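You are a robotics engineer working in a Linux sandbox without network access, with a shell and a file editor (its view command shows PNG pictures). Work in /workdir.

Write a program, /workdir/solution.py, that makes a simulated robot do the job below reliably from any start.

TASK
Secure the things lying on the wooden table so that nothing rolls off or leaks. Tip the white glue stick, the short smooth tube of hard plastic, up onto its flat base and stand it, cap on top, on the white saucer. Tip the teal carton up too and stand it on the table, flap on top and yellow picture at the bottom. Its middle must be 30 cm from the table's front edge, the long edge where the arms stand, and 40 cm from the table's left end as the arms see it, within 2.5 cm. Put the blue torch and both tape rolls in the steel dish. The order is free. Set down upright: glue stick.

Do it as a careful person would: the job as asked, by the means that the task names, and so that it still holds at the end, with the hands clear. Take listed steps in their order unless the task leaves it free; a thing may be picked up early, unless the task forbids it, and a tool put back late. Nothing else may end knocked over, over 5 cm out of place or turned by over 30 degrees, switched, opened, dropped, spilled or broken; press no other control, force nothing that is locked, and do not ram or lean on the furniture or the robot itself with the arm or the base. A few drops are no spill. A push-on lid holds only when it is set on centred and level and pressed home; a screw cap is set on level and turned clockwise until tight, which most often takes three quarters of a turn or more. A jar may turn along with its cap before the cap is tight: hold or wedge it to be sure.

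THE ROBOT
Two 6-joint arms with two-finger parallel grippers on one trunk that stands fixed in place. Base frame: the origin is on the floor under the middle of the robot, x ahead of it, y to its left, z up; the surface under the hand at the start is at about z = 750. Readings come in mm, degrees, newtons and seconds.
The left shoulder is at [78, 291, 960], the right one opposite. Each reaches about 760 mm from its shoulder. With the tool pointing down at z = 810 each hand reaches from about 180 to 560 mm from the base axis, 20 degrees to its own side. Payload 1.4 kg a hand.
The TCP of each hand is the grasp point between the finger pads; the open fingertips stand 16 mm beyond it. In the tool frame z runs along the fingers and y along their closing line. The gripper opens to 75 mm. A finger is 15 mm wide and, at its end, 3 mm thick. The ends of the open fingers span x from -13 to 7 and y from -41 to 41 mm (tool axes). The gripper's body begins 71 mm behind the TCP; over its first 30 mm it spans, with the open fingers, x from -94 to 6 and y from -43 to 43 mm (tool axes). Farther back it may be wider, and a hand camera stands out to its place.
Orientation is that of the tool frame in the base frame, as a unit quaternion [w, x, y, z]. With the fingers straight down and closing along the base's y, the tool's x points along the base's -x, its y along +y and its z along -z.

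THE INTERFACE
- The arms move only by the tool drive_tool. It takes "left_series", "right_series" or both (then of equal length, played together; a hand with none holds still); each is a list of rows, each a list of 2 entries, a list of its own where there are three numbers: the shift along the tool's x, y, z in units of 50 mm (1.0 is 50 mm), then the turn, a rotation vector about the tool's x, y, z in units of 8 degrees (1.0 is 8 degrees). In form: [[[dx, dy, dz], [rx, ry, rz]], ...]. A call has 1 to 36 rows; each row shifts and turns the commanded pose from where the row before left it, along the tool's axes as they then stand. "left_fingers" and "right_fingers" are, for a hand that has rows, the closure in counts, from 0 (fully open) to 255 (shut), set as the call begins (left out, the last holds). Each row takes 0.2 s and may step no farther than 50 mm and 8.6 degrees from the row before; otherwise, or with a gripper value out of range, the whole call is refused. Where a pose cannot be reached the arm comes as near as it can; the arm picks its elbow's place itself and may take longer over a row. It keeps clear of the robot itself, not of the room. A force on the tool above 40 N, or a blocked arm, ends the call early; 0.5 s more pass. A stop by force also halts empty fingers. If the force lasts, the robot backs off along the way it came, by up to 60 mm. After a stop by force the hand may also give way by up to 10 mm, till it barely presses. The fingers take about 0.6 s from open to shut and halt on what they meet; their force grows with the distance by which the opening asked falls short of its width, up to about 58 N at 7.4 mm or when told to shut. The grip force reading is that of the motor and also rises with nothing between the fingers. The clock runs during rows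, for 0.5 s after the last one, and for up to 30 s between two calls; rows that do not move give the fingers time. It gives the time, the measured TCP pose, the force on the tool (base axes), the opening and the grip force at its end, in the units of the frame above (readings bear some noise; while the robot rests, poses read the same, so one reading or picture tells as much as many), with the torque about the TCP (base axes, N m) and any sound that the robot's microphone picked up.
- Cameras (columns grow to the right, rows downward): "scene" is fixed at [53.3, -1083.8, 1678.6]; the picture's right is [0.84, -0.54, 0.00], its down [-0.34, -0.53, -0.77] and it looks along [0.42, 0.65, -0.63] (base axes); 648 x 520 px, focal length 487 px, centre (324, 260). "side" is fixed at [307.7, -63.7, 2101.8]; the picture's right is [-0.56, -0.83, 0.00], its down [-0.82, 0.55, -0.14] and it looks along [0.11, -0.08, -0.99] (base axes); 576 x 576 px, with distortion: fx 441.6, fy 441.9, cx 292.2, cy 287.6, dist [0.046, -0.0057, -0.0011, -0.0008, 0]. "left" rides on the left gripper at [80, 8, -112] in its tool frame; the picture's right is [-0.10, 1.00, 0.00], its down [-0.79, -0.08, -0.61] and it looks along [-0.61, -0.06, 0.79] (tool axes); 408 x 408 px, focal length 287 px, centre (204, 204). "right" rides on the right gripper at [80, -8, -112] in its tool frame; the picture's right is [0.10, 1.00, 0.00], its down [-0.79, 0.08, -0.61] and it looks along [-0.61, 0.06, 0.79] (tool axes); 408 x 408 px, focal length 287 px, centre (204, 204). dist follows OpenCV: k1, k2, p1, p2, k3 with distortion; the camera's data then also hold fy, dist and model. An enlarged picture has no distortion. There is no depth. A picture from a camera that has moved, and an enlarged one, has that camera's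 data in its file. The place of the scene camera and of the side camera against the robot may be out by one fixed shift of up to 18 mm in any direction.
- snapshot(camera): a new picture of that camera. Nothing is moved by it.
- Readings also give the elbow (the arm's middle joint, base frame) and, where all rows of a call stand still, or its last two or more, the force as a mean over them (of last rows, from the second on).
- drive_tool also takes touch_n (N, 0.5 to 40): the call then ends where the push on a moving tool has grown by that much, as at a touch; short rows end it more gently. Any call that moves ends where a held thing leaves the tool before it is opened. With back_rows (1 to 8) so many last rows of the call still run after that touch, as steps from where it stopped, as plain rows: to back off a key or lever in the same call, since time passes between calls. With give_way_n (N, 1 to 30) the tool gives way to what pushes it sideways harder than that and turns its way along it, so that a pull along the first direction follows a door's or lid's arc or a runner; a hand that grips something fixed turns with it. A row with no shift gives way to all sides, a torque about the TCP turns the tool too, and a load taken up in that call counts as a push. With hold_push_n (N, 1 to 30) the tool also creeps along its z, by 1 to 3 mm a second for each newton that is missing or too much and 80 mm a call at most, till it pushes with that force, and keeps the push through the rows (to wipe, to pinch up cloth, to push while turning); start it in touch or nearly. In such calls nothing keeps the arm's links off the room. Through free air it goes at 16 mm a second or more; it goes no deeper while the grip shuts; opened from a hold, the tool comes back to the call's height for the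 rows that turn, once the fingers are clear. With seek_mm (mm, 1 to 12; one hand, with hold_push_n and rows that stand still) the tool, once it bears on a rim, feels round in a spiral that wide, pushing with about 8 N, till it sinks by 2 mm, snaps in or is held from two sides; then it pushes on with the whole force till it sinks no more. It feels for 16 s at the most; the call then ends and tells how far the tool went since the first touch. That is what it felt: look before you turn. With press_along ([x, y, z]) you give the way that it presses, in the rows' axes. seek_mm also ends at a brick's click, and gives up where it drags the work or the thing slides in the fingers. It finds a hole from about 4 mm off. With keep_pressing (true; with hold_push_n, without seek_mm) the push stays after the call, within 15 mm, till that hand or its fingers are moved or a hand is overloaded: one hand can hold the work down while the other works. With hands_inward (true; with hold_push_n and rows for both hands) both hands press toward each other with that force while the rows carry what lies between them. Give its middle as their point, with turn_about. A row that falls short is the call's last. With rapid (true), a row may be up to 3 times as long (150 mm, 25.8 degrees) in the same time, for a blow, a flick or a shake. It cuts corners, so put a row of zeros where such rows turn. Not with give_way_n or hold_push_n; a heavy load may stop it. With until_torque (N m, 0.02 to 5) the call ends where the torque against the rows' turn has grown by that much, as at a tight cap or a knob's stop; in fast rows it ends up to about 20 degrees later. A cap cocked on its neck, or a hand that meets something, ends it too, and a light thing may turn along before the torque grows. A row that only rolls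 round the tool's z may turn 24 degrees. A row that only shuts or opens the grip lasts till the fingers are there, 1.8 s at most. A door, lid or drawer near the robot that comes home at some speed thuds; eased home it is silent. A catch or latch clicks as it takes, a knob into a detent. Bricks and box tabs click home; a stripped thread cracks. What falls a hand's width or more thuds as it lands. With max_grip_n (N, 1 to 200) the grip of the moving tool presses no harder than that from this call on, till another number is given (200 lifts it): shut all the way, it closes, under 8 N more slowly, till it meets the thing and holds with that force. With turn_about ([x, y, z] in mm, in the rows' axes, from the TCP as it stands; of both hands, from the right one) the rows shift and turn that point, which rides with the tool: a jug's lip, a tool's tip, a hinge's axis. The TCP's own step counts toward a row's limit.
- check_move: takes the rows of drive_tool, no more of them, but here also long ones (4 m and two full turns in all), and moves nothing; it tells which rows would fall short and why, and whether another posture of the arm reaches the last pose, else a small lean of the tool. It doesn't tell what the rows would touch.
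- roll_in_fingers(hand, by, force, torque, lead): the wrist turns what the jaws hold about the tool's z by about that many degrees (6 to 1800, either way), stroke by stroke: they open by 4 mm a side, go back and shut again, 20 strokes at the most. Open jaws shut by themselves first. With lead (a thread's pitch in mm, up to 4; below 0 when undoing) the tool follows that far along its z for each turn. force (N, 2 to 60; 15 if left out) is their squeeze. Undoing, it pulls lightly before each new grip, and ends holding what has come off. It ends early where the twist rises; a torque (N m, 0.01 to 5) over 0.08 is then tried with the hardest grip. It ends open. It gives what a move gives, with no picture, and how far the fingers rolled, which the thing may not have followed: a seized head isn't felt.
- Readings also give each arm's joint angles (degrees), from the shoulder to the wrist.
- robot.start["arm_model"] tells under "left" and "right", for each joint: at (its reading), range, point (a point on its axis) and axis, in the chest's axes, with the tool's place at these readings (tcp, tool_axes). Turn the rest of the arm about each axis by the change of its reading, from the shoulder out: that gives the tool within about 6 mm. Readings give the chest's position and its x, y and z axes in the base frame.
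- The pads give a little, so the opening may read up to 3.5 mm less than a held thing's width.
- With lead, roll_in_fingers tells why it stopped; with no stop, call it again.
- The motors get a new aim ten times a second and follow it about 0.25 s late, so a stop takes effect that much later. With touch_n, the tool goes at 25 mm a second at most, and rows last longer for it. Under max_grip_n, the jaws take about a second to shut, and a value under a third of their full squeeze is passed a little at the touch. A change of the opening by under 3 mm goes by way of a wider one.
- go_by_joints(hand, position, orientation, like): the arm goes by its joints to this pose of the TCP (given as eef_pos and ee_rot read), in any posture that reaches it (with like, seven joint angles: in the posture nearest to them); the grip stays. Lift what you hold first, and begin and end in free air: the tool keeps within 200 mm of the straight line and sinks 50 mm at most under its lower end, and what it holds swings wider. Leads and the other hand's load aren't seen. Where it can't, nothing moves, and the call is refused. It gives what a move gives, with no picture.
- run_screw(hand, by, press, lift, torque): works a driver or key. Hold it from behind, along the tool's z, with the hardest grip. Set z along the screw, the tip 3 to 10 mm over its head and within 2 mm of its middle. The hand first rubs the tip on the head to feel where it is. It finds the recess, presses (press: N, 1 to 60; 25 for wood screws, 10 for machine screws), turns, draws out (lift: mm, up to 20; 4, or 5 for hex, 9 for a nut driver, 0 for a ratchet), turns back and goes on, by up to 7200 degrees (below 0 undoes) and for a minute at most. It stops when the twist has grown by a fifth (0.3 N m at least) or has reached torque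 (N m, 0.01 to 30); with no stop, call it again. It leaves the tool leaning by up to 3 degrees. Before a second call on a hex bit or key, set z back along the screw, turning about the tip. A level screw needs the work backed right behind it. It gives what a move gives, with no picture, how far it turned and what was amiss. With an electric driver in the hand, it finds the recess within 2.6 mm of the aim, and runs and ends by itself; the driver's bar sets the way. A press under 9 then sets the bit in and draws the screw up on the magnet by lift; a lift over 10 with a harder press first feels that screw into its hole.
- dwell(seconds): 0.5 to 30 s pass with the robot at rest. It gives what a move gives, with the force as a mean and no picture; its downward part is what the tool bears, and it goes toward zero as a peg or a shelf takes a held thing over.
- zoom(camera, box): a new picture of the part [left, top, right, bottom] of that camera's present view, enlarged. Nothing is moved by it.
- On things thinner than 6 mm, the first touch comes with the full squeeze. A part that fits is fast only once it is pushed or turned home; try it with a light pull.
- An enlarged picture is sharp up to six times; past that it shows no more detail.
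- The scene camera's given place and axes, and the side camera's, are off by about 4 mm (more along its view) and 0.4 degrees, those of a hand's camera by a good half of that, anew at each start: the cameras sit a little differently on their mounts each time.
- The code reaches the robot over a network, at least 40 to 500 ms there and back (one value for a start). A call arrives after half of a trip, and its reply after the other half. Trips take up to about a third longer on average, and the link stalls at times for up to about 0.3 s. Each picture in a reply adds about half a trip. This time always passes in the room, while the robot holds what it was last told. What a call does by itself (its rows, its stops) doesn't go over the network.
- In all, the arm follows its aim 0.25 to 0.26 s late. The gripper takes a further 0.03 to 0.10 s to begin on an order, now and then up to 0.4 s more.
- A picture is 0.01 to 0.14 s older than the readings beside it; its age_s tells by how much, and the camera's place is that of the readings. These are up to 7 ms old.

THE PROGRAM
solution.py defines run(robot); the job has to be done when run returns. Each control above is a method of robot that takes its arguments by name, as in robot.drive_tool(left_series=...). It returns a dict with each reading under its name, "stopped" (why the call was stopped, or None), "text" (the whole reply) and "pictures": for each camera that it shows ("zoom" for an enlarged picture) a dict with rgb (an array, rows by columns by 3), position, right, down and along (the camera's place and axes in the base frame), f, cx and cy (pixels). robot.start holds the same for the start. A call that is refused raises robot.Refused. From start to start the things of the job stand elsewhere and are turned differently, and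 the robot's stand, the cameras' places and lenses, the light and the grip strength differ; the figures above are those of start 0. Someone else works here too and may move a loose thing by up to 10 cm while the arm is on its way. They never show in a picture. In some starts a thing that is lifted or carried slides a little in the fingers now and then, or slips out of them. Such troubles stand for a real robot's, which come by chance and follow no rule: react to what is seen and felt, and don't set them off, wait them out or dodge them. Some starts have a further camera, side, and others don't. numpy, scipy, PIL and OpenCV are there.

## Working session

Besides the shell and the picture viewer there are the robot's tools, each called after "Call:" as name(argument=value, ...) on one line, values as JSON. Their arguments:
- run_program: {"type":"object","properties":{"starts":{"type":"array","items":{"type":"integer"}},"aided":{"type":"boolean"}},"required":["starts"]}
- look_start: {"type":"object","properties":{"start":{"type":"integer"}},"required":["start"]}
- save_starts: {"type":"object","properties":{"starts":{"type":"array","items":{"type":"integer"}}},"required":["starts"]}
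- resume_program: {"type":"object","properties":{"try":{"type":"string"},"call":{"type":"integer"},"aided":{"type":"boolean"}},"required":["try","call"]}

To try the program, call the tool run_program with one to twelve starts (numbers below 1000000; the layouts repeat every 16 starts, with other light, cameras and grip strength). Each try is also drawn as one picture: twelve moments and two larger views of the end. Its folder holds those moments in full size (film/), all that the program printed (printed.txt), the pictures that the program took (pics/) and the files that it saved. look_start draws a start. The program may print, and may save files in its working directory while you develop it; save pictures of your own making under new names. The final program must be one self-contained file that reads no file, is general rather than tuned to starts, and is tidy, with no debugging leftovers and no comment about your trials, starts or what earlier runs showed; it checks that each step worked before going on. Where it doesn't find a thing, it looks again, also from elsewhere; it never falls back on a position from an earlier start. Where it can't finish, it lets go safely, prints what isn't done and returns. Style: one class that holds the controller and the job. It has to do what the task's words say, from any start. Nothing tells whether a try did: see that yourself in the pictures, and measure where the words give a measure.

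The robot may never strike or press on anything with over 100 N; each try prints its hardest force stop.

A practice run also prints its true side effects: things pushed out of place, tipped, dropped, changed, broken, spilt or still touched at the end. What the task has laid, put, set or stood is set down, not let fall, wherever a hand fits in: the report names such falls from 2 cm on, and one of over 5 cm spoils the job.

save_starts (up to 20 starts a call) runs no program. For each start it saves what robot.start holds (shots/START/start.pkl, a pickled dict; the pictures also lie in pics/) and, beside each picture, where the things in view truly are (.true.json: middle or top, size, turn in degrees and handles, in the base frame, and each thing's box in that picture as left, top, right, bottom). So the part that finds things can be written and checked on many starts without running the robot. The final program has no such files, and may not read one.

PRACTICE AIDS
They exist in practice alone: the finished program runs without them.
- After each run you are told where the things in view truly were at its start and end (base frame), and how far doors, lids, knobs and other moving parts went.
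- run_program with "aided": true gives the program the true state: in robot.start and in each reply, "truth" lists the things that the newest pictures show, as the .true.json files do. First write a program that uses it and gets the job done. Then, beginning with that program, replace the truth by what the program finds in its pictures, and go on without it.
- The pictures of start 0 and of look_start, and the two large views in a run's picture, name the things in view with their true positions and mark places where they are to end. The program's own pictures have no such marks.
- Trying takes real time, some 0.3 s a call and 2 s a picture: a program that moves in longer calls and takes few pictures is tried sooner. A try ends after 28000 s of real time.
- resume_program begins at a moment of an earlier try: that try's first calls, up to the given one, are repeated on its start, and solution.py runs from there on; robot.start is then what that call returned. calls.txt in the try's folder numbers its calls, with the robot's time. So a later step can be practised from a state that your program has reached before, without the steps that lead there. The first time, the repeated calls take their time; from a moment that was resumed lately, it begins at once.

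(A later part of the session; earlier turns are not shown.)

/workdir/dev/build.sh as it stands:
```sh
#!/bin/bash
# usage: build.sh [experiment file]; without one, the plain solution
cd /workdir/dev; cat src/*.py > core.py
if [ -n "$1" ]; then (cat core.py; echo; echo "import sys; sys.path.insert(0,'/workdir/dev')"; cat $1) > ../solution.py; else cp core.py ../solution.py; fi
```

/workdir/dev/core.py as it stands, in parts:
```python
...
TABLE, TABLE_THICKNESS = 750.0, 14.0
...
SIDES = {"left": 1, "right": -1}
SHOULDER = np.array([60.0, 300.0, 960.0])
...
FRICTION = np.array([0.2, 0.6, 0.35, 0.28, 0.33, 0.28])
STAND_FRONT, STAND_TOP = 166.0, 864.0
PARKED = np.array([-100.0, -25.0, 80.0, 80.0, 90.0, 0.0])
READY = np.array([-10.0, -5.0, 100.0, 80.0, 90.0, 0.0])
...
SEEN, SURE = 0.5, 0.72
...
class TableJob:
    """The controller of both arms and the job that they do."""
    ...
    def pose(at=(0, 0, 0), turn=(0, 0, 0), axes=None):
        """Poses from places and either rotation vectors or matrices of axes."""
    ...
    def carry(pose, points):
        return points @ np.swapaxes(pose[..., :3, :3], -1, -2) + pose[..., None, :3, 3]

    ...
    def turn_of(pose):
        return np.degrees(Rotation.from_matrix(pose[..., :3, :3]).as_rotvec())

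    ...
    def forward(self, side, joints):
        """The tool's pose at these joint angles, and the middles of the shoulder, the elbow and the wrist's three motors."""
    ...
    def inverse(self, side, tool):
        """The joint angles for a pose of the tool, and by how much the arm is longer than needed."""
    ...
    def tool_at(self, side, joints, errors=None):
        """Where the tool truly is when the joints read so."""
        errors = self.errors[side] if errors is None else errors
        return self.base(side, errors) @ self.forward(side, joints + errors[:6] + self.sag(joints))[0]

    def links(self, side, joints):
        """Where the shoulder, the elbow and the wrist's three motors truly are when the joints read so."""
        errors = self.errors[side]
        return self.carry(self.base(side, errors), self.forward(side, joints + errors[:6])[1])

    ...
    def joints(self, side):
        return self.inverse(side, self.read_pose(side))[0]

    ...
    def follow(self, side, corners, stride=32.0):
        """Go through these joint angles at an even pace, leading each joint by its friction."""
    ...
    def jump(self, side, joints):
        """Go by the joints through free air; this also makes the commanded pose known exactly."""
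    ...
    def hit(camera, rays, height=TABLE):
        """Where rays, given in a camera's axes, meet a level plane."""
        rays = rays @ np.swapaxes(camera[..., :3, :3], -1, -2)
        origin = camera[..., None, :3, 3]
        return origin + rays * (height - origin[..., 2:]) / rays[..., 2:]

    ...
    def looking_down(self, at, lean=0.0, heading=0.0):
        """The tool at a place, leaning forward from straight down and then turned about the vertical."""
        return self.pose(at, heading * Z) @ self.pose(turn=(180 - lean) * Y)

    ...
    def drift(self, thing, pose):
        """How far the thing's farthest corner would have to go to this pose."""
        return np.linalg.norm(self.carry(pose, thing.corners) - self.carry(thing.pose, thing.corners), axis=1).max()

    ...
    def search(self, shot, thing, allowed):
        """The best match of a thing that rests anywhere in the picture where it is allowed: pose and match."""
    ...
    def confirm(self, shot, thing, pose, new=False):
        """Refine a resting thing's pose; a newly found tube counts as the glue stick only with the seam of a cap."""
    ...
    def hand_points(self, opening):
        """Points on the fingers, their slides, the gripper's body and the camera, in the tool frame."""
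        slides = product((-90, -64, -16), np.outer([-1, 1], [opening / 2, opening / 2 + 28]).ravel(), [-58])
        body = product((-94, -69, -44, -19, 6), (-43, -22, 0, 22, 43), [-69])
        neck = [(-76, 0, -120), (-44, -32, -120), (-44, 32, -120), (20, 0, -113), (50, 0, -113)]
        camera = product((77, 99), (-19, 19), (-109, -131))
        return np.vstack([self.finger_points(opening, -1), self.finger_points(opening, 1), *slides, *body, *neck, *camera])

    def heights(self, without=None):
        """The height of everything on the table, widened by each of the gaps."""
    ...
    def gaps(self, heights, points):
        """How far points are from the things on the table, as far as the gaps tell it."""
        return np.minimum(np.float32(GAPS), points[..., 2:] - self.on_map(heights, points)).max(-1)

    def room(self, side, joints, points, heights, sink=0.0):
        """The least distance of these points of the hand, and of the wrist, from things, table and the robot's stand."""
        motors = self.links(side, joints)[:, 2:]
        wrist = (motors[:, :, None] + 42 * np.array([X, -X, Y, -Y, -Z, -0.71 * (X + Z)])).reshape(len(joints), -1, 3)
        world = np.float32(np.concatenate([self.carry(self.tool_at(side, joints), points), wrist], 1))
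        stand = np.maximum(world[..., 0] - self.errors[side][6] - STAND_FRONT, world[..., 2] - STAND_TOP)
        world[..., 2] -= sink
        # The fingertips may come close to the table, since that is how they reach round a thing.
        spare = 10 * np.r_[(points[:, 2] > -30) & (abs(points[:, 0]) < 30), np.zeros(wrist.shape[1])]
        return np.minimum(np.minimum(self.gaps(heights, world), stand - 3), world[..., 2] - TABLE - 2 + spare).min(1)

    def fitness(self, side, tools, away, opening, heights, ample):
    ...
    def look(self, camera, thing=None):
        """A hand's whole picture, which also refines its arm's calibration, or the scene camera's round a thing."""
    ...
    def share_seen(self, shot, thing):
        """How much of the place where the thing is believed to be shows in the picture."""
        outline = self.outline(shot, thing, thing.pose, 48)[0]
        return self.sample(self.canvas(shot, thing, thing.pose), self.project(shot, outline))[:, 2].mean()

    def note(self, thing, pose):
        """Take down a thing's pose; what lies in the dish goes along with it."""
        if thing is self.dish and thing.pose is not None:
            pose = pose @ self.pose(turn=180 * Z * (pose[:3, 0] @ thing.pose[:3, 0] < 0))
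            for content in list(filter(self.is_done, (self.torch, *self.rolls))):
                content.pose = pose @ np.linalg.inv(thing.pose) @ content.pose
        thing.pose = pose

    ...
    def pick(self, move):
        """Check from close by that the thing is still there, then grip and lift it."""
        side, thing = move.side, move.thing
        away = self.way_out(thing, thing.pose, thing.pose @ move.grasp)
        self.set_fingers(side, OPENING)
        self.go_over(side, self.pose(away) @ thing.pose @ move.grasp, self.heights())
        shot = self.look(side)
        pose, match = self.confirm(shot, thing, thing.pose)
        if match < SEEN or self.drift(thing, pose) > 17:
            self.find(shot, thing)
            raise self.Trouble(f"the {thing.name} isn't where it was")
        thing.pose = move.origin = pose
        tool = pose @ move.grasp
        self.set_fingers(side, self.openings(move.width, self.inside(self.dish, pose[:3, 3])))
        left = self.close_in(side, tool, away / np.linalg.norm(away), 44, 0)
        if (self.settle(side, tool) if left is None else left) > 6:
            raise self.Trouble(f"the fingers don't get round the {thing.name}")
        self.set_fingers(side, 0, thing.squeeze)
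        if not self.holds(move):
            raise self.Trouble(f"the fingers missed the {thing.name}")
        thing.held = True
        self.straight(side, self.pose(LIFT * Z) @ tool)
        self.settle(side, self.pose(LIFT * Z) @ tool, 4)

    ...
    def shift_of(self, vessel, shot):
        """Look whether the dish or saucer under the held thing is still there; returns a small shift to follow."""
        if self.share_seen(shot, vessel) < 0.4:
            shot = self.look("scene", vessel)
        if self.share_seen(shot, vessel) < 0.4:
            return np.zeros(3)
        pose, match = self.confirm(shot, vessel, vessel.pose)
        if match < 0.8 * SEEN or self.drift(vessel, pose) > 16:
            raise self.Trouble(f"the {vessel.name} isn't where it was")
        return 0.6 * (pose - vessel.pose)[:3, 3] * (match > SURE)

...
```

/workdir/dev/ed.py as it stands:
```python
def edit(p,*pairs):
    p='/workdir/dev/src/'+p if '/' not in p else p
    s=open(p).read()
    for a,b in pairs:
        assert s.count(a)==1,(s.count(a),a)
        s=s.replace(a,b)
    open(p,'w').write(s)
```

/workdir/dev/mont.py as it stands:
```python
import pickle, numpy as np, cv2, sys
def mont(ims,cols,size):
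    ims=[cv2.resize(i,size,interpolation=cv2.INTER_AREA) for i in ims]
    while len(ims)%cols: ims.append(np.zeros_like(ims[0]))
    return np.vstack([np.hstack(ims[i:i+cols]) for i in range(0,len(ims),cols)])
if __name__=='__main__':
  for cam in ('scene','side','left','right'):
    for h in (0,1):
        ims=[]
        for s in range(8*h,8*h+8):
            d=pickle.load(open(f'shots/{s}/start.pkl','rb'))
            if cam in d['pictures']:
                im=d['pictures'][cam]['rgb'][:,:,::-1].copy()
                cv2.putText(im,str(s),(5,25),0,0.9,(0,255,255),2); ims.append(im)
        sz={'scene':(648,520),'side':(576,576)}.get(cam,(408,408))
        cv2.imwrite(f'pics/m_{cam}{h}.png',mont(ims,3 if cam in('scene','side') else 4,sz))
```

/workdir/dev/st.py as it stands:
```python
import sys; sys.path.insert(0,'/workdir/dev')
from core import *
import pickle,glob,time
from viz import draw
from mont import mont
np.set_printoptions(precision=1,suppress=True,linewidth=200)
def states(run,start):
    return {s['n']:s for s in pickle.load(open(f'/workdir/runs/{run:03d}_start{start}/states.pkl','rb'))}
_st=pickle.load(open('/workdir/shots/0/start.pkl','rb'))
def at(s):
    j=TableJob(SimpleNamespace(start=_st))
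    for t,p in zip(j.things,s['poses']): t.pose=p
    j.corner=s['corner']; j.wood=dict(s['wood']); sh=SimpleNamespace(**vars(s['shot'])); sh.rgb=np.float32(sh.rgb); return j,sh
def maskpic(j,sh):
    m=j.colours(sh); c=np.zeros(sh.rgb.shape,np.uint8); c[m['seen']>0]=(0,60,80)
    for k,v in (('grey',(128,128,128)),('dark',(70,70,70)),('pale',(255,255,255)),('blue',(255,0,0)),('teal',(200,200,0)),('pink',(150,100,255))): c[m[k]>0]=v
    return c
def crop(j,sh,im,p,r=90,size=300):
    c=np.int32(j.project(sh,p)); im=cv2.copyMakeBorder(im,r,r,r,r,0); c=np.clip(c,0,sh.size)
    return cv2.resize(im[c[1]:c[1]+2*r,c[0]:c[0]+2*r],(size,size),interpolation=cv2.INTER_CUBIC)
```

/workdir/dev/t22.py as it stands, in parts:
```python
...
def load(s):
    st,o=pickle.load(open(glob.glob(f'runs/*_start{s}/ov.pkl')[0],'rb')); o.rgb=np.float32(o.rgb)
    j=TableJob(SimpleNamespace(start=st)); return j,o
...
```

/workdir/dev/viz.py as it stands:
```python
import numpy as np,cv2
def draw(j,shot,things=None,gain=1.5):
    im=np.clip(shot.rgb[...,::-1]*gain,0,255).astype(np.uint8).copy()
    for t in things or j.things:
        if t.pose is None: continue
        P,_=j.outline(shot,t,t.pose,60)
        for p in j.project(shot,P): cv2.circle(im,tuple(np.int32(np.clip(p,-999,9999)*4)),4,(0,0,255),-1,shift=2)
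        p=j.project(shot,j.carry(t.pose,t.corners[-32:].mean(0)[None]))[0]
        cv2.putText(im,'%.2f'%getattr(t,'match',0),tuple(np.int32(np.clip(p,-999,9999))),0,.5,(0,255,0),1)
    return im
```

```bash
cd /workdir/dev; cat exp2.py; cat /workdir/runs/003_start5/printed.txt | head -40 | cut -c1-400; python3 - <<'E'
import pickle
s=pickle.load(open('/workdir/shots/0/start.pkl','rb'))
print(s.keys()); print(s['arm_model']); print(s['text'][:1500])
E
```

```text
def run(robot):
    j=TableJob(robot); np.set_printoptions(precision=1,suppress=True,linewidth=200); side='left'
    j.jump('right',READY); j.drive('right',j.rows_along('right',PARKED)); j.jump(side,READY)
    first=True
    for z,lean,head,y in((770,0,0,60),(770,0,45,60),(770,0,-45,60),(770,0,-90,60),(770,0,-130,60),(762,35,0,100),(762,35,0,300),(790,20,0,0)):
        P=[j.looking_down([400,y,900],lean,head)]+[j.looking_down([x,y,z],lean,head) for x in range(400,160,-8)]
        P=np.array(P); st=np.linalg.inv(np.concatenate([j.aim[side][None],P[:-1]]))@P
        r=robot.check_move(left_series=np.stack([st[:,:3,3]/50,j.turn_of(st)/8],1).tolist())
        q,m=j.joints_for(side,P); k=np.nonzero(m<0)[0]
        print(z,lean,head,y,'ik ends at row',k[:1]+1,list(r) if first else '',r['text'][:330]); first=False
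/workdir/runs/003_start5 True 2
dict_keys(['stopped', 'text', 'clock', 'left_eef_pos', 'left_ee_rot', 'left_ft_force', 'left_torque', 'left_width', 'left_grip_force', 'left_joint angles', 'left_elbow', 'right_eef_pos', 'right_ee_rot', 'right_ft_force', 'right_torque', 'right_width', 'right_grip_force', 'right_joint angles', 'right_elbow', 'chest position', 'chest axes', 'pictures', 'arm_model'])
{'left': {'at': [26.66, 9.01, 0.0, 83.06, 87.67, 89.5, 26.6], 'range': [[-148.0, 173.0], [-88.0, 118.0], [0.0, 0.0], [2.0, 175.0], [-88.0, 88.0], [2.0, 178.0], [-118.0, 118.0]], 'point': [[60.0, 300.0, -40.9], [77.9, 291.0, 0.0], [77.9, 291.0, 0.0], [114.8, 272.5, 260.7], [335.6, 161.6, 311.9], [371.2, 143.8, 238.0], [335.9, 161.1, 202.6]], 'axis': [[0.0, 0.0, -1.0], [0.4487, 0.8937, 0.0], [0.0, 0.0, 0.0], [0.4487, 0.8937, 0.0], [0.4487, 0.8937, 0.0], [0.8937, -0.4487, 0.0045], [-0.0001, 0.0098, 1.0]], 'slides': [False, False, False, False, False, False, False], 'tcp': [291.9, 159.9, 71.6], 'tool_axes': [[-1.0, 0.0012, -0.0001], [0.0012, 1.0, -0.0098], [0.0001, -0.0098, -1.0]]}, 'right': {'at': [33.29, 19.53, 0.0, 81.54, 78.73, 89.47, 33.08], 'range': [[-148.0, 173.0], [-88.0, 118.0], [0.0, 0.0], [2.0, 175.0], [-88.0, 88.0], [2.0, 178.0], [-118.0, 118.0]], 'point': [[60.0, -300.0, -40.9], [76.7, -289.0, 0.0], [76.7, -289.0, 0.0], [150.5, -240.5, 248.8], [361.1, -102.2, 260.6], [394.3, -80.4, 186.8], [361.2, -101.8, 151.3]], 'axis': [[0.0, 0.0, 1.0], [-0.5489, 0.8359, 0.0], [0.0, 0.0, 0.0], [-0.5489, 0.8359, 0.0], [-0.5489, 0.8359, 0.0], [-0.8359, -0.5489, -0.0034], [-0.0022, 0.0096, -1.0]], 'slides': [False, False, False, False, False, False, False], 'tcp': [317.0, -100.7, 20.4], 'tool_axes': [[-1.0, -0.0038, 0.0022], [-0.0038, 0.9999, 0.0096], [-0.0022, 0.0096, -1.0]]}}
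clock: 0.0
left_eef_pos: [291.9, 159.9, 1031.7]
left_ee_rot: [0.0, 0.001, 1.0, -0.005]
left_ft_force: [-1.2, 0.0, 0.5]
left_torque: [-0.01, 0.04, 0.0]
left_width: 75.1
left_grip_force: 0.2
left_joint angles: [26.7, 9.0, 0.0, 83.1, 87.7, 89.5, 26.6]
left_elbow: [115.8, 271.6, 1220.3]
right_eef_pos: [317.1, -100.7, 980.5]
right_ee_rot: [-0.001, -0.002, 1.0, 0.004]
right_ft_force: [-0.6, -1.4, 0.9]
right_torque: [-0.02, 0.01, -0.01]
right_width: 74.9
right_grip_force: 0.0
right_joint angles: [33.3, 19.5, 0.0, 81.5, 78.7, 89.5, 33.1]
right_elbow: [147.1, -243.0, 1211.7]
chest position: [0.1, 0.0, 960.0]
chest axes: [[1.0, 0.0, 0.0], [0.0, 1.0, 0.0], [0.0, 0.0, 1.0]]
```

```bash
cd /workdir/dev; cat > exp4.py <<'E'
def run(robot):
    import pickle
    j=TableJob(robot); side='left'; rng=np.random.default_rng(1); out=[]
    j.jump('right',READY); j.follow('right',PARKED); j.jump(side,READY)
    while len(out)<700:
        z=rng.uniform(758,900); y=rng.uniform(-120,430); lean=rng.choice([0,rng.uniform(0,60)]); head=rng.uniform(-180,180); spin=rng.choice([0,0,180,rng.uniform(-180,180)])
        way=rng.choice([0,0,1])
        if way==0: P=np.array([j.looking_down([x,y,z],lean,head)@j.pose(turn=spin*Z) for x in range(420,150,-8)])
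        else:
            x=rng.uniform(200,340); P=np.array([j.looking_down([x,y,z],lean,head)@j.pose(turn=spin*Z) for z in range(960,755,-6)][:35])
        q,sp=j.inverse(side,P); m=np.minimum(np.minimum(q-j.low,j.high-q).min(1),sp)
        ok=np.flatnonzero(m>1)
        if len(ok)<12 or np.ptp(ok)+1!=len(ok): continue
        P=P[ok]; q=q[ok]
        n=36-len(P); q0=j.joints(side); lead=j.forward(side,q0+(q[0]-q0)*np.linspace(0,1,min(n,4)+2)[1:-1,None])[0]
        A=np.concatenate([j.aim[side][None],lead,P]); st=np.linalg.inv(A[:-1])@A[1:]
        try: r=robot.check_move(left_series=np.stack([st[:,:3,3]/50,j.turn_of(st)/8],1).tolist())
        except robot.Refused as e: print(e); continue
        out.append((A[1:],len(lead),r['text']))
    pickle.dump(out,open('probe.pkl','wb'))
    for o in out[:6]: print(o[2][:300])
E
./build.sh exp4.py
```

```text
(no output)
```

Call:
run_program(starts=[5], aided=true)

```text
start 5: the program ran to its end; ended at 222 s after 703 calls; force stops 0; side effects: none; picture: runs/013_start5/film.png
truly, at the start (base frame, mm): glue stick middle [314.0, 118.0, 760.0], turned -90.0 degrees; saucer top [543.0, 140.0, 755.0], turned -179.0 degrees; cough syrup carton middle [400.0, 1.0, 771.0], turned 0.0 degrees; table top top [715.0, -250.0, 750.0], turned -90.0 degrees; pocket torch middle [366.0, 204.0, 767.0], turned 0.0 degrees; dressing dish top [364.0, -257.0, 754.0], turned 82.0 degrees; plaster tape roll middle [275.0, 43.0, 762.0], turned 98.0 degrees; plaster tape roll middle [332.0, -63.0, 762.0], turned 73.0 degrees; glue stick cap middle [282.0, 118.0, 760.0], turned -90.0 degrees; torch switch middle [369.0, 204.0, 784.0], slid to 0.0 (shut 0.0, open 8.0); carton flap middle [400.0, 73.0, 771.0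], turned to -0.0 degrees (shut 0.0, open 88.0); steel dressing dish middle [364.0, -257.0, 769.0], turned 82.0 degrees; saucer middle [543.0, 140.0, 759.0], turned -179.0 degrees; long wrapped bandage middle [566.0, -266.0, 762.0]
truly, at the end (base frame, mm): glue stick middle [314.0, 118.0, 760.0], turned -90.0 degrees; saucer top [543.0, 140.0, 755.0], turned -179.0 degrees; cough syrup carton middle [400.0, 1.0, 771.0], turned 0.0 degrees; table top top [715.0, -250.0, 750.0], turned -90.0 degrees; pocket torch middle [366.0, 204.0, 767.0], turned 0.0 degrees; dressing dish top [364.0, -257.0, 754.0], turned 82.0 degrees; plaster tape roll middle [275.0, 43.0, 762.0], turned 98.0 degrees; plaster tape roll middle [332.0, -63.0, 762.0], turned 73.0 degrees; torch switch middle [369.0, 204.0, 784.0], slid to 0.0 (shut 0.0, open 8.0); glue stick cap middle [282.0, 118.0, 760.0], turned -90.0 degrees; carton flap middle [400.0, 73.0, 771.0], turned to -0.0 degrees (shut 0.0, open 88.0); saucer middle [543.0, 140.0, 759.0], turned -179.0 degrees
truly, parts that move: torch switch slides from 0 (shut) to 8 (open) mm: 0 at the start, 0 to 0 on the way, 0 at the end; carton flap turns from 0 (shut) to 88 (open) degrees: -0 at the start, -0 to -0 on the way, -0 at the end; clear case lid turns from 0 (shut) to 95 (open) degrees: -0 at the start, -0 to -0 on the way, -0 at the end
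left hand would fall short: row 31, 32, 33, 34, 35, 36 (row 31: the arm would meet the robot's body; short by 7.0 mm and 0.0 degrees; no clear posture reaches the last pose from here)
left hand would fall short: row 29, 30, 31, 32, 33, 34, 35, 36 (row 29: the arm would meet the robot's body; short by 9.0 mm and 0.0 degrees; no clear posture reaches the last pose from here)
left hand would fall short: row 33, 34, 35, 36 (row 33: the arm would meet the robot's body; short by 8.0 mm and 0.0 degrees; no clear posture reaches the last pose from here; it does with the tool turned by [-11.0, 8.0, -7.0] degrees about the base axes)
left hand would fall short: row 30, 31, 32, 33, 34, 35, 36 (row 30: the arm would meet the robot's body; short by 6.0 mm and 0.0 degrees; no clear posture reaches the last pose from here)
left hand would fall short: row 34, 35, 36 (row 34: the arm would meet the robot's body; short by 9.0 mm and 0.0 degrees; no clear posture reaches the last pose from here)
every row is in reach
```

```bash
cd /workdir/dev; ./build.sh; cat > t44.py <<'E'
from st import *
import re,collections
from st import _st
j=TableJob(SimpleNamespace(start=_st))
O=pickle.load(open('/workdir/runs/013_start5/probe.pkl','rb'))
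why=collections.Counter(); B=[]; F=[]
for A,n,t in O:
    m=re.search(r'\(row (\d+): ([^;]*);',t)
    if not m: why['ok']+=1; F+=list(A[n:]); continue
    k=int(m[1])-1; why[m[2][:40]+('' if k>n else ' lead')]+=1
    if k>n:
        F+=list(A[n:k])
        if 'body' in m[2]: B.append((A[k-1],A[k]))
print(why)
B=np.array(B); F=np.array(F); pickle.dump((B,F),open('bound.pkl','wb'))
pts=j.hand_points(75)
def world(P):
    q=j.inverse('left',P)[0]; motors=j.forward('left',q)[1][:,2:]
    wrist=(motors[:,:,None]+42*np.array([X,-X,Y,-Y,-Z,-0.71*(X+Z)])).reshape(len(q),-1,3)
    return np.concatenate([j.carry(P,pts),wrist],1),q
W,q=world(B[:,0]); d=np.maximum(W[...,0]-166,W[...,2]-864)
print(len(B),np.percentile(d.min(1),[0,5,10,25,50,75,90,95,100]))
for i in np.argsort(-d.min(1))[:70]:
    k=d[i].argmin(); sh=np.linalg.norm(W[i,:,:2]-[60,300],axis=1); k2=sh.argmin()
    print(d[i].min().round(),k,W[i,k],'tcp',B[i,0,:3,3],q[i],'sh',sh.min().round(),k2,W[i,k2])
print(len(pts))
E
python3 t44.py | cut -c1-200
```

```text
Counter({"the arm would meet the robot's body": 475, 'ok': 221, "the arm would meet the robot's body lead": 4})
475 [-30.3  -7.2  -5.6  -3.7  -1.5   2.    7.3  12.6  78.5]
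79.0 2 [216.  246.  942.5] tcp [219.3 283.4 960. ] [  6.1 -39.9 135.8  59.6  90.3   0.6] sh 24.0 105 [  77.4  315.9 1038.2]
52.0 51 [217.8 354.4 908.1] tcp [228.  295.5 866.1] [  0.6  -7.  138.1  48.9  90.    3.7] sh 69.0 104 [128.1 309.1 975.1]
50.0 102 [131.3 282.2 913.5] tcp [252.  311.3 832.1] [ -3.4 -11.3 149.6  27.5  90.3   1.3] sh 66.0 105 [122.8 319.6 934.9]
49.0 30 [172.7 400.3 912.6] tcp [202.3 377.3 930. ] [-21.9 -40.3 142.9  54.2 103.7  28.9] sh 50.0 105 [  99.7  269.9 1002.4]
46.0 3 [198.5 161.2 910.3] tcp [211.7 188.9 942. ] [ 60.5 -27.8 137.7  53.6 122.9  20.9] sh 48.0 105 [  76.   254.2 1010. ]
37.0 43 [203.  338.2 895.3] tcp [236.  300.8 891.5] [ 19.5 -51.2 160.   37.1 119.5  36.1] sh 29.0 107 [  79.7  278.2 1103.1]
34.0 27 [199.9 167.  883.7] tcp [212.  231.7 825.7] [ 20.1  -1.8 144.3  37.5  90.   15.6] sh 69.0 104 [114.8 258.5 934.7]
33.0 43 [199.  312.2 888.9] tcp [212.  265.4 876.9] [  8.4 -11.6 139.1  52.5  90.   15.7] sh 59.0 104 [111.4 271.8 985.9]
32.0 39 [198.2 321.5 894. ] tcp [210.  279.1 894. ] [  4.7 -14.1 136.8  57.3  90.   11.1] sh 51.0 104 [ 109.5  287.  1003. ]
31.0 11 [196.6 262.6 889.6] tcp [212.  303.9 889.6] [  1.4 -13.5 137.4  56.1  90.   -9.9] sh 51.0 102 [111.2 304.6 998.6]
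27.0 23 [193.  204.4 878.4] tcp [220.  257.8 836.4] [ 15.9  -3.4 142.8  40.7  90.   -4.2] sh 66.0 102 [120.5 273.9 945.4]
25.0 15 [190.6 189.8 883.8] tcp [212.  233.3 871.8] [ 22.5  -8.2 137.6  50.6  90.    4.6] sh 66.0 104 [123.7 281.9 980.8]
23.0 35 [188.7 285.1 881.1] tcp [196.  243.8 891.7] [ 49.7 -53.  158.2  50.6 125.2  52.1] sh 40.0 108 [  99.7  295.2 1112.5]
23.0 28 [125.7 184.9 886.5] tcp [164.  178.1 899.4] [ 10.7 -23.7 148.4  61.4  69.1  87.4] sh 66.0 59 [126.2 294.6 926.9]
22.0 30 [182.2 436.7 885.9] tcp [212.  408.4 890.6] [-20.  -14.8 138.9  48.  112.3  19. ] sh 66.0 105 [125.6 310.1 991.6]
21.0 39 [187.4 408.2 880.1] tcp [196.  365.  881.9] [-25.7 -30.  148.2  47.9  84.1 -22.5] sh 41.0 103 [ 67.3 340.5 982.7]
21.0 15 [187.2 292.6 880.7] tcp [196.  340.3 868.7] [-12.1 -14.1 143.   51.1  90.  -14.3] sh 44.0 102 [ 96.4 325.1 977.7]
21.0 15 [187.2 281.2 881.3] tcp [212.  323.8 873.1] [-13.8 -37.4 154.3  42.7  78.2 -28.8] sh 49.0 102 [ 78.2 345.1 933.7]
20.0 35 [185.5 315.9 882.1] tcp [204.  278.1 892.7] [ 47.2 -50.  158.7  55.3 135.8  68.2] sh 48.0 108 [ 107.   291.2 1107.9]
19.0 0 [150.7 305.4 883.4] tcp [188.  310.7 899.4] [ 14.4 -30.5 145.2  65.3  90.  -73.7] sh 64.0 65 [123.1 292.5 957.4]
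19.0 15 [185.1 197.5 875.2] tcp [212.  237.9 863.2] [ 22.9  -7.5 139.3  48.3  90.   -2.5] sh 66.0 102 [114.4 263.2 972.2]
16.0 3 [181.6 190.6 877.7] tcp [196.  229.1 893.7] [ 23.8 -13.7 136.5  57.1  90.   13.1] sh 54.0 104 [ 102.2  266.1 1002.7]
14.0 2 [161.7 254.7 878. ] tcp [188.  281.5 895.2] [-13.7 -48.8 153.6  58.4  60.8 -58.2] sh 34.0 107 [  89.4  317.5 1129.3]
14.0 56 [132.6 151.4 877.8] tcp [228. 126. 822.] [  56.2    0.7  143.2   35.4   91.2 -116.4] sh 139.0 57 [128.9 179.2 877.8]
12.0 28 [167.  286.7 876.1] tcp [204.  294.  892.1] [-15.4 -29.4 146.4  63.1  90.   91.8] sh 71.0 53 [130.2 310.9 950.1]
12.0 21 [177.9  16.1 875.3] tcp [204.  -37.9 823.6] [  60.9   31.5  100.7   53.4   62.6 -102.1] sh 301.0 61 [155.5  15.  904.8]
12.0 28 [166.3 217.3 875.7] tcp [204.  217.9 891.7] [ 15.5 -27.1 145.4  61.8  90.  112.6] sh 68.0 59 [127.9 299.2 949.7]
11.0 28 [138.6 450.  875.2] tcp [164.  422.2 891.2] [-49.3 -11.4 135.4  56.   90.   -0.9] sh 63.0 102 [ 112.5  335.5 1000.2]
11.0 20 [176.3  57.5 874.7] tcp [212.   24.4 832.7] [  68.9   15.9  121.8   42.3   90.  -103.6] sh 229.0 57 [114.2  77.6 890.7]
11.0 27 [176.5 147.5 833.2] tcp [188.  212.3 775.2] [ 27.8   6.5 152.3  21.2  90.   23.9] sh 69.0 104 [ 90.5 238.  884.2]
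10.0 0 [163.7 191.8 874.4] tcp [188.  220.7 890.4] [ 35.  -14.  137.6  56.4  90.  -11.2] sh 50.0 102 [105.8 279.  999.4]
10.0 58 [158.7 421.  874. ] tcp [253.3 397.5 816. ] [-38.1  -1.7 147.1  34.6  90.  105.4] sh 128.0 59 [142.  398.5 874. ]
10.0 56 [156.7  73.4 874. ] tcp [254.2  70.4 816. ] [  58.    15.9  126.6   37.6   90.  -101.1] sh 218.0 57 [146.8  99.6 874. ]
10.0 56 [ 156.4 -122.   874. ] tcp [ 253.5 -113.8  816. ] [ 70.4  49.3  71.9  58.7  90.  -82.1] sh 391.0 27 [229.5 -52.4 874. ]
10.0 47 [175.6 412.1 859.8] tcp [212.  372.5 833.8] [-27.5  -2.4 142.6  39.8  90.    7.6] sh 68.0 104 [120.1 331.1 942.8]
10.0 60 [175.3 124.4 873.5] tcp [228.  109.4 796.9] [  45.1   14.1  133.4   38.9   70.7 -108.6] sh 181.0 57 [140.8 138.  882.5]
9.0 17 [172.4  69.5 873.4] tcp [204.   21.8 844.6] [  66.7   15.6  117.9   47.9   82.9 -101.1] sh 237.0 57 [110.   68.4 913.4]
9.0 56 [154.3  55.7 872.9] tcp [234.3  26.1 798. ] [  59.1   24.5  117.8   42.8   79.5 -115.6] sh 235.0 57 [151.5  83.5 872.9]
9.0 28 [158.8 285.4 872.7] tcp [188.  261.6 888.7] [  0.6 -24.6 144.7  59.9  90.   57.5] sh 70.0 55 [129.3 291.5 946.7]
9.0 17 [174.5 187.3 864.7] tcp [228.  163.4 838.7] [ 50.8  -2.8 141.5  41.2  90.  -87.7] sh 148.0 25 [156.2 187.3 896.7]
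8.0 21 [171.9 259.6 872.4] tcp [228.  222.9 830.4] [  37.2  -13.8  152.9   41.    90.  -113.6] sh 86.0 57 [117.5 236.2 888.4]
8.0 30 [150.9 347.  872.3] tcp [188.  352.9 889.7] [-18.1 -31.  146.4  60.7 108.   77.8] sh 69.0 55 [125.8 320.7 942.5]
8.0 49 [174.2 332.8 858. ] tcp [241.2 330.8 816. ] [-23.5  -7.3 152.1  35.2  90.   92.4] sh 112.0 63 [154.4 359.8 874. ]
8.0 98 [125.2 205.  871.8] tcp [196.  240.7 762.8] [ 15.5   8.4 155.1  16.4  90.   28.3] sh 72.0 104 [ 95.3 237.2 871.8]
8.0 11 [173.7 217.4 871.1] tcp [204.  249.4 871.1] [ 22.7 -11.5 140.5  51.1  90.  -11.7] sh 53.0 102 [111.6 289.6 980.1]
8.0 102 [ 96.5 168.1 871.5] tcp [244.  151.5 870.8] [ 53.4 -30.7 161.5   9.2 118.   29.2] sh 80.0 108 [ 125.5  253.8 1072.3]
7.0 21 [173.5 221.2 867.1] tcp [236.  196.9 825.1] [ 42.7  -4.9 147.3  37.6  90.  -96.1] sh 128.0 61 [144.7 204.1 883.1]
7.0 56 [172.9 101.  871.4] tcp [252.  157.9 813.4] [ 46.7   8.3 137.1  34.6  90.  -74.9] sh 173.0 27 [199.9 198.2 871.4]
7.0 7 [173.1 178.4 871.2] tcp [196.  214.3 879.2] [ 30.3 -10.3 137.5  52.8  90.    7.2] sh 60.0 104 [112.4 270.6 988.2]
7.0 13 [173.1   9.9 864. ] tcp [204.  -31.2 852. ] [ 73.5  24.7 104.4  51.   90.  -90.3] sh 293.0 25 [149.2  21.1 910. ]
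7.0 21 [172.6 135.2 870.9] tcp [236.  113.5 828.9] [ 56.4   8.5 132.3  39.2  90.  -80.2] sh 191.0 27 [196.1 165.8 886.9]
7.0 0 [148.2 266.7 870.8] tcp [164.  300.9 886.8] [  8.7 -26.9 146.4  60.5  90.  -22.2] sh 37.0 102 [ 69.3 335.4 995.8]
7.0 102 [103.  258.9 870.8] tcp [204.  259.9 762. ] [ 14.4   9.9 153.5  16.5  90.    4.1] sh 50.0 105 [109.8 296.3 892.8]
7.0 16 [170.3  35.3 870.7] tcp [196.   -1.2 844.7] [  73.1   17.4  116.6   46.    90.  -104.6] sh 243.0 57 [103.4  60.6 902.7]
7.0 21 [165.2 -51.  870.5] tcp [228.  -94.1 848.9] [ 66.7  18.4 121.2   6.9  75.8 -66.1] sh 270.0 108 [ 181.9   59.4 1063. ]
6.0 98 [129.9 292.2 870.4] tcp [204.  320.5 761.4] [ -7.8   9.5 154.3  16.1  90.   -0.8] sh 49.0 102 [108.1 289.5 870.4]
6.0 28 [158.5 288.1 870.3] tcp [196.  290.8 886.5] [-19.3 -28.7 148.1  61.3  86.4  79.4] sh 68.0 67 [128.3 300.3 943.4]
6.0 45 [168.7 385.5 870.3] tcp [220.  413.9 844.3] [-48.3  -9.8 146.1  43.7  90.   95. ] sh 121.0 63 [129.6 399.6 902.3]
6.0 21 [172.  -97.2 857.9] tcp [236.  -90.1 812. ] [ 67.4  43.5  82.4  47.8  84.9 -38.7] sh 333.0 103 [250.7  26.9 927.8]
6.0 25 [171.8  31.3 866.3] tcp [230.8   0.5 798. ] [ 56.3  24.6 118.2  29.5  67.9 -70.1] sh 273.0 27 [197.1  63.9 848.4]
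6.0 21 [165.7  25.5 869.7] tcp [228.  22. 821.] [ 58.7  18.8 119.7  32.1  78.1 -51.3] sh 247.0 103 [256.8 149.9 921.7]
6.0 98 [124.7 223.6 869.6] tcp [204.  226.2 760.6] [ 23.9  12.3 150.9  16.9  90.   11.9] sh 62.0 104 [111.1 265.3 869.6]
6.0 0 [149.7 157.8 869.5] tcp [172.  188.2 885.5] [ 44.4 -11.4 136.8  54.6  90.    2. ] sh 60.0 104 [111.7 269.  994.5]
5.0 45 [171.4 288.  854. ] tcp [229.9 284.2 828. ] [ -9.3 -15.1 154.4  40.7  90.  101.3] sh 89.0 63 [146. 321. 886.]
5.0 27 [171.4 121.3 819.8] tcp [188.  185.  761.8] [ 35.3  12.9 149.5  17.6  90.   26.8] sh 88.0 104 [ 92.9 218.4 870.8]
5.0 21 [ 171.4 -127.1  854.8] tcp [ 236.  -109.1  812.8] [ 69.8  55.1  62.   62.9  90.  -32.3] sh 356.0 102 [238.1  -8.3 921.8]
5.0 56 [144.3 269.9 868.8] tcp [229.6 334.8 906. ] [ 49.8  -7.8 157.8  51.8 139.7 -62.2] sh 63.0 57 [120.6 284.8 868.8]
5.0 9 [170.8  76.7 856.9] tcp [188.   34.7 855.8] [  70.    10.   122.5   48.7   85.6 -104.3] sh 212.0 57 [ 96.8  91.4 920.8]
5.0 21 [170.8   9.7 865.7] tcp [236.   25.4 823.7] [ 62.5  27.5 107.4  45.1  90.  -41.7] sh 252.0 102 [241.8 126.  932.7]
5.0 15 [170.6 168.5 867.7] tcp [196.  209.9 855.7] [ 31.4  -6.9 140.7  46.2  90.    8.1] sh 62.0 104 [112.6 266.5 964.7]
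106
```

```bash
cd /workdir/dev; cat > t45.py <<'E'
from st import *
from st import _st
j=TableJob(SimpleNamespace(start=_st))
B,F=pickle.load(open('bound.pkl','rb')); pts=j.hand_points(75)
def world(P):
    q=j.inverse('left',P)[0]; motors=j.forward('left',q)[1][:,2:]
    wrist=(motors[:,:,None]+42*np.array([X,-X,Y,-Y,-Z,-0.71*(X+Z)])).reshape(len(q),-1,3)
    return np.concatenate([j.carry(P,pts),wrist],1),q
W,q=world(B[:,1]); W0,_=world(B[:,0])
def body(W,fx,tz,r,h,hand_only=False):
    if hand_only: W=W[:,:106]
    a=np.maximum(W[...,0]-fx,W[...,2]-tz); b=np.maximum(np.linalg.norm(W[...,:2]-[60,300],axis=-1)-r,W[...,2]-h)
    return np.minimum(a,b).min(1)
for p in ((166,864,0,0),(166,864,66,1000),(168,868,66,1000),(168,868,68,1020),(170,870,68,1020),(170,870,68,1200)):
  for ho in (False,True):
    d=body(W,*p,ho); print(p,ho,np.percentile(d,[0,5,25,50,75,90,95,98,100]),(d>0).sum(),(d>3).sum())
d=body(W,168,868,68,1020)
for i in np.argsort(-d)[:14]: print(d[i].round(),B[i,1,:3,3],q[i])
# stand's edge in the pictures
S=states(12,26)
for n,px in ((15,[(20,135),(460,70)]),(50,[(200,0),(465,150)]),(52,[(230,0),(465,130)])):
    jj,sh=at(S[n]); px=np.array(px)*sh.size[0]/470
    r=np.c_[(px-sh.middle)/sh.f,np.ones(2)]
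    print(n,sh.pose[:3,3],[jj.hit(sh.pose,r,h)[:,0].round() for h in (750,800,830,850)])
E
python3 t45.py | cut -c1-200
```

```text
(166, 864, 0, 0) False [-38.3 -14.6 -10.6  -7.1  -3.5   4.   11.4  22.7  72.5] 72 53
(166, 864, 0, 0) True [-38.3 -14.3 -10.4  -6.9  -3.    5.1  13.5  24.   72.5] 79 59
(166, 864, 66, 1000) False [-40.8 -17.4 -11.1  -7.8  -4.8  -1.5   2.1   4.4  12.2] 35 18
(166, 864, 66, 1000) True [-40.8 -17.2 -11.   -7.7  -4.5  -0.6   2.9   7.2  31.1] 42 24
(168, 868, 66, 1000) False [-40.8 -20.1 -13.2 -10.2  -7.1  -3.9  -0.5   2.6  12.2] 17 7
(168, 868, 66, 1000) True [-40.8 -19.9 -13.1 -10.2  -6.8  -3.    0.1   3.7  29.1] 24 12
(168, 868, 68, 1020) False [-42.8 -21.4 -13.5 -10.5  -7.5  -4.7  -1.5   1.2   5.5] 14 6
(168, 868, 68, 1020) True [-42.8 -21.4 -13.3 -10.3  -7.3  -4.    0.    3.4  29.1] 21 11
(170, 870, 68, 1020) False [-42.8 -22.8 -15.3 -12.4  -9.4  -6.1  -3.3  -0.8   3.5] 9 2
(170, 870, 68, 1020) True [-42.8 -22.5 -15.2 -12.2  -8.9  -5.6  -2.    1.4  27.1] 14 7
(170, 870, 68, 1200) False [-60.  -24.7 -15.5 -12.4  -9.5  -6.1  -3.3  -0.8   3.5] 9 2
(170, 870, 68, 1200) True [-44.4 -23.6 -15.2 -12.3  -9.   -5.6  -2.    1.4  27.1] 14 7
6.0 [220.  109.4 796.9] [  46.3   13.   134.9   38.1   70.5 -107.3]
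5.0 [204.   24.4 832.7] [  70.4   15.4  122.5   42.1   90.  -102.2]
4.0 [220.  222.9 830.4] [  39.   -15.6  154.    41.5   90.  -111.8]
4.0 [228. 126. 816.] [  56.2    1.8  143.9   33.7   91.2 -116.4]
4.0 [236.  151.5 870.8] [ 55.8 -32.2 161.9  11.3 119.6  31.4]
3.0 [244.  157.9 813.4] [ 48.1   7.2 138.4  34.4  90.  -73.5]
3.0 [228.  113.5 828.9] [ 57.9   7.6 133.3  39.   90.  -78.7]
3.0 [230.8   0.5 792. ] [ 56.3  25.4 118.6  28.2  67.9 -70.1]
2.0 [196.  -37.9 823.6] [  62.    30.7  102.1   52.3   62.5 -100.9]
2.0 [196.   21.8 844.6] [ 68.1  14.9 118.8  47.5  82.9 -99.8]
1.0 [227.3 261.  828. ] [ -0.7 -16.7 155.5  41.3  90.  111.5]
1.0 [212.  413.9 844.3] [-50.2 -11.1 147.1  44.   90.   93.1]
0.0 [293.6 162.5 858. ] [ 58.1   1.6 146.9  22.3 122.2 -93.8]
0.0 [244.  -76.1 794.7] [ 65.7  41.6  89.8  49.2  79.4 -93.7]
15 [ 138.7 -235.2  935.1] [array([190., 196.]), array([176., 180.]), array([168., 171.]), array([162., 165.])]
50 [175.7  31.9 952.7] [array([138., 155.]), array([148., 160.]), array([153., 163.]), array([157., 165.])]
52 [174.7  31.6 950.7] [array([132., 143.]), array([142., 151.]), array([149., 156.]), array([153., 159.])]
```

```bash
cd /workdir/dev; head -3 /workdir/runs/012_start26/dbg.txt | cut -c1-200; cat > e.py <<'E'
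from ed import edit
edit('00_head.py',("STAND_FRONT, STAND_TOP = 166.0, 864.0","STAND_FRONT, STAND_TOP, SHOULDER_RADIUS = 159.0, 854.0, 57.0"))
edit('60_plan.py',('''        """The least distance of these points of the hand, and of the wrist, from things, table and the robot's stand."""
        motors = self.links(side, joints)[:, 2:]
        wrist = (motors[:, :, None] + 42 * np.array([X, -X, Y, -Y, -Z, -0.71 * (X + Z)])).reshape(len(joints), -1, 3)
        world = np.float32(np.concatenate([self.carry(self.tool_at(side, joints), points), wrist], 1))
        stand = np.maximum(world[..., 0] - self.errors[side][6] - STAND_FRONT, world[..., 2] - STAND_TOP)
        world[..., 2] -= sink
        # The fingertips may come close to the table, since that is how they reach round a thing.
        spare = 10 * np.r_[(points[:, 2] > -30) & (abs(points[:, 0]) < 30), np.zeros(wrist.shape[1])]
        return np.minimum(np.minimum(self.gaps(heights, world), stand - 3), world[..., 2] - TABLE - 2 + spare).min(1)
''','''        """The least distance of these points of the hand, and of the wrist, from things, table and the robot's body."""
        def cloud(tool, links):
            wrist = links[:, 2:, None] + 42 * np.array([X, -X, Y, -Y, -Z, -0.71 * (X + Z)])
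            return np.float32(np.concatenate([self.carry(tool, points), wrist.reshape(len(joints), -1, 3)], 1))

        def off_body(at):
            shoulder = np.hypot(at[..., 0] - SHOULDER[0], at[..., 1] - SHOULDER[1] * SIDES[side]) - SHOULDER_RADIUS
            return np.minimum(np.maximum(at[..., 0] - STAND_FRONT, at[..., 2] - STAND_TOP),
                              np.maximum(shoulder, at[..., 2] - SHOULDER[2] - SHOULDER_RADIUS))

        world = cloud(self.tool_at(side, joints), self.links(side, joints))
        # The robot also keeps a margin from itself, and goes by its readings for that.
        body = np.minimum(off_body(world - np.float32(self.errors[side][6:9])) - 3,
                          off_body(cloud(*self.forward(side, joints))) - 10)
        world[..., 2] -= sink
        # The fingertips may come close to the table, since that is how they reach round a thing.
        table = world[..., 2] - TABLE - 2
        table[:, :len(points)] += 10 * ((points[:, 2] > -30) & (abs(points[:, 0]) < 30))
        return np.min([self.gaps(heights, world), body, table], (0, 2))
'''))
edit('70_job.py',('''    def note(self, thing, pose):''','''    def recheck(self, shot, thing):
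        """A thing's pose and match from a hand's picture or else the scene camera's; no match if the robot hides it."""
        if self.share_seen(shot, thing) < 0.4:
            shot = self.look("scene", thing)
        if self.share_seen(shot, thing) < 0.4:
            return thing.pose, None
        return self.confirm(shot, thing, thing.pose)

    def note(self, thing, pose):'''),
('''        pose, match = self.confirm(shot, thing, thing.pose)
        if match < SEEN or self.drift(thing, pose) > 17:
''','''        pose, match = self.recheck(shot, thing)
        if match is not None and (match < SEEN or self.drift(thing, pose) > 17):
'''),
('''        if self.share_seen(shot, vessel) < 0.4:
            shot = self.look("scene", vessel)
        if self.share_seen(shot, vessel) < 0.4:
            return np.zeros(3)
        pose, match = self.confirm(shot, vessel, vessel.pose)
''','''        pose, match = self.recheck(shot, vessel)
        if match is None:
            return np.zeros(3)
'''))
E
python3 e.py; cat src/*.py > core.py; cat t21.py; cat > t45.py <<'E'
from st import *
from st import _st
j=TableJob(SimpleNamespace(start=_st)); j.errors={k:v*0 for k,v in j.errors.items()}
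B,F=pickle.load(open('bound.pkl','rb')); pts=j.hand_points(75); j.clutter=np.zeros((330,520),np.float32)
H=j.heights()
d=j.room('left',j.inverse('left',B[:,1])[0],pts,H); print(np.percentile(d,[0,5,25,50,75,90,95,98,100]),(d>0).sum(),(d>3).sum())
E
python3 t45.py
```

```text
[39 t=106 cpu=23] corner [198.3 347.4 750. ] -0.08 sights 12
[39 t=106 cpu=23] left [ 0.7  1.2 -0.3  0.3  1.7 -4.5  0.3 -7.3  2.5  0.1 -1.1 -0.   3.2 -0.7 -5.8 -0.1 -0.2 -0. ] 2
[39 t=106 cpu=23] right [ 0.8  1.1 -0.3  3.5  1.3 -2.3 14.6 -3.7 -1.3 -0.  -1.1  0.  -3.8  1.9  1.4 -0.2 -0.1  0.1] 2
import sys; sys.path.insert(0,'dev')
from core import *
import pickle,json,time
np.set_printoptions(precision=0,suppress=True,linewidth=200)
def setup(s):
    d=pickle.load(open(f'shots/{s}/start.pkl','rb')); j=TableJob(SimpleNamespace(start=d)); j.clutter=np.zeros((330,520),np.float32); R=[]
    for t in json.load(open(f'shots/{s}/pics/000_scene.true.json'))['things']+json.load(open(f'shots/{s}/pics/000_side.true.json'))['things']:
        n=t['name']; at=lambda th,c,y:setattr(th,'pose',j.pose([*c[:2],750],y*Z)@th.rests[0])
        if n=='table top': j.corner=j.pose(np.array(t['top'])+[-465,600,0])
        if 'centre' not in t: continue
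        c=np.array(t['centre'])
        if n=='glue stick': at(j.stick,c-[4.25,0,0],180)
        if n=='saucer': at(j.saucer,c,0)
        if n=='steel dressing dish': at(j.dish,c,t['yaw'])
        if n=='pocket torch': at(j.torch,c,t['yaw'])
        if n=='cough syrup carton': at(j.carton,c,90)
        if n=='plaster tape roll' and tuple(c) not in R: at(j.rolls[len(R)],c,0); R.append(tuple(c))
        if 'corners' in t: cv2.fillConvexPoly(j.clutter,np.int32((np.array(t['corners'])[:,1::-1]-MAP[1::-1])/2),t['top_z']+10)
    return j
if __name__=='__main__':
  for s in map(int,sys.argv[1:]):
    j=setup(s); out=f'{s}:'; t0=time.time()
    for t in [j.torch,*j.rolls,j.carton,j.stick]:
        for k in range(4):
            m=j.plan(t)
            if m is None: out+=f' {t.name[:5]} NONE'; break
            a=t.pose@m.grasp; lean=np.degrees(np.arccos(-a[2,2]))*np.sign(-a[2,0])
            out+=f' {t.name[:3]}:{m.side[0]}{m.value:.2f}/{lean:.0f}'+('' if m.final else f'>{m.goal[:2,3]}')
            t.pose=m.goal
            if m.final:
                if t in j.rolls+[j.torch]: out+=str((np.linalg.inv(j.dish.pose)@t.pose)[:3,3])
                break
    print(out,'%.0fs'%(time.time()-t0))
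[-44.6 -21.9 -13.9 -10.4  -6.6  -2.8   0.    4.    7.8] 23 13
```

```bash
cd /workdir/runs; for d in 010_* 011_* 012_*; do python3 - $d <<'E'
import sys,re,json,numpy as np
d=sys.argv[1]; s=d.split('start')[1]
L=open(d+'/dbg.txt').read().split('\n')[:3]
num=lambda l:np.array([float(x) for x in re.findall(r'-?\d+\.\d*',l.split('] ',1)[1])])
c,l,r=map(num,L)
T=[t for t in json.load(open(f'/workdir/shots/{s}/pics/000_scene.true.json'))['things'] if t['name']=='table top'][0]
np.set_printoptions(precision=1,suppress=True,linewidth=200)
print(d,'off',c[:2]-(np.array(T['top'][:2])+[-465,600]),'L',l[6:9],l[1:3],'R',r[6:9],r[1:3])
E
done
```

```text
010_start16 off [-0.6  1.4] L [8.8 2.9 2.8] [0.  0.1] R [ 4.7 -5.8  2.7] [-0.2  0.3]
010_start17 off [-11.5   4.5] L [-0.9  0.4  2.4] [ 0.3 -0.2] R [ 4.9 -0.2  2.5] [0.2 0.1]
010_start18 off [-12.7  -1.2] L [-2.1 -0.2  3.3] [0.1 0.2] R [-8.4 -2.7  1.7] [0. 0.]
010_start19 off [-19.1   6.6] L [-13.3   4.7   4.6] [ 0.3 -0. ] R [4.  1.3 4.1] [0.5 0.1]
011_start20 off [2.2 6.9] L [20.5 16.9 -0.2] [ 1.2 -0.1] R [-3.4  5.   0.7] [0.8 0.1]
011_start21 off [-2.1 -2.9] L [-9.6  1.4 -1. ] [ 0.8 -0.7] R [15.1 -8.4 -0.2] [ 1.  -0.1]
011_start22 off [-15.   7.] L [-2.3  8.5  1.4] [ 1.4 -0.1] R [-12.3   2.9  -1.3] [0.8 0.3]
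011_start23 off [-6.6  7.5] L [-3.3  5.6  0.1] [0.8 0.2] R [-3.1  5.3  1.4] [0.8 0.3]
011_start24 off [-7.9  3.2] L [-11.8   1.6   1.8] [0.9 0. ] R [-3.3 -0.7 -1. ] [ 0.7 -0.2]
011_start25 off [-4.3  8.3] L [9.9 3.7 0.7] [ 1.1 -0.1] R [-13.    3.8   1.3] [0.8 0. ]
012_start26 off [-1.7 -2.6] L [ 0.3 -7.3  2.5] [ 1.2 -0.3] R [14.6 -3.7 -1.3] [ 1.1 -0.3]
012_start27 off [ 4.5 -3.1] L [12.3  0.7  0.4] [1.  0.2] R [-3.9  1.9  0.9] [ 1.  -0.4]
012_start28 off [-3.2 -7.7] L [ 9.3 -4.3  0.6] [1.3 0.1] R [ -7.8 -12.6   0.7] [0.7 0. ]
012_start29 off [-14.3  -2.9] L [-11.6  -3.3   3.6] [1.4 0.1] R [ 7.  -8.3 -0. ] [1.2 0.3]
012_start30 off [-10.6   0.4] L [-6.  -1.6  1.1] [1.  0.2] R [-5.  -1.1  0. ] [0.9 0. ]
012_start31 off [ 5.8 -4.8] L [-14.7  -1.8   0.7] [ 0.8 -0.6] R [ 2.4 -3.3  1.9] [0.6 0.2]
```

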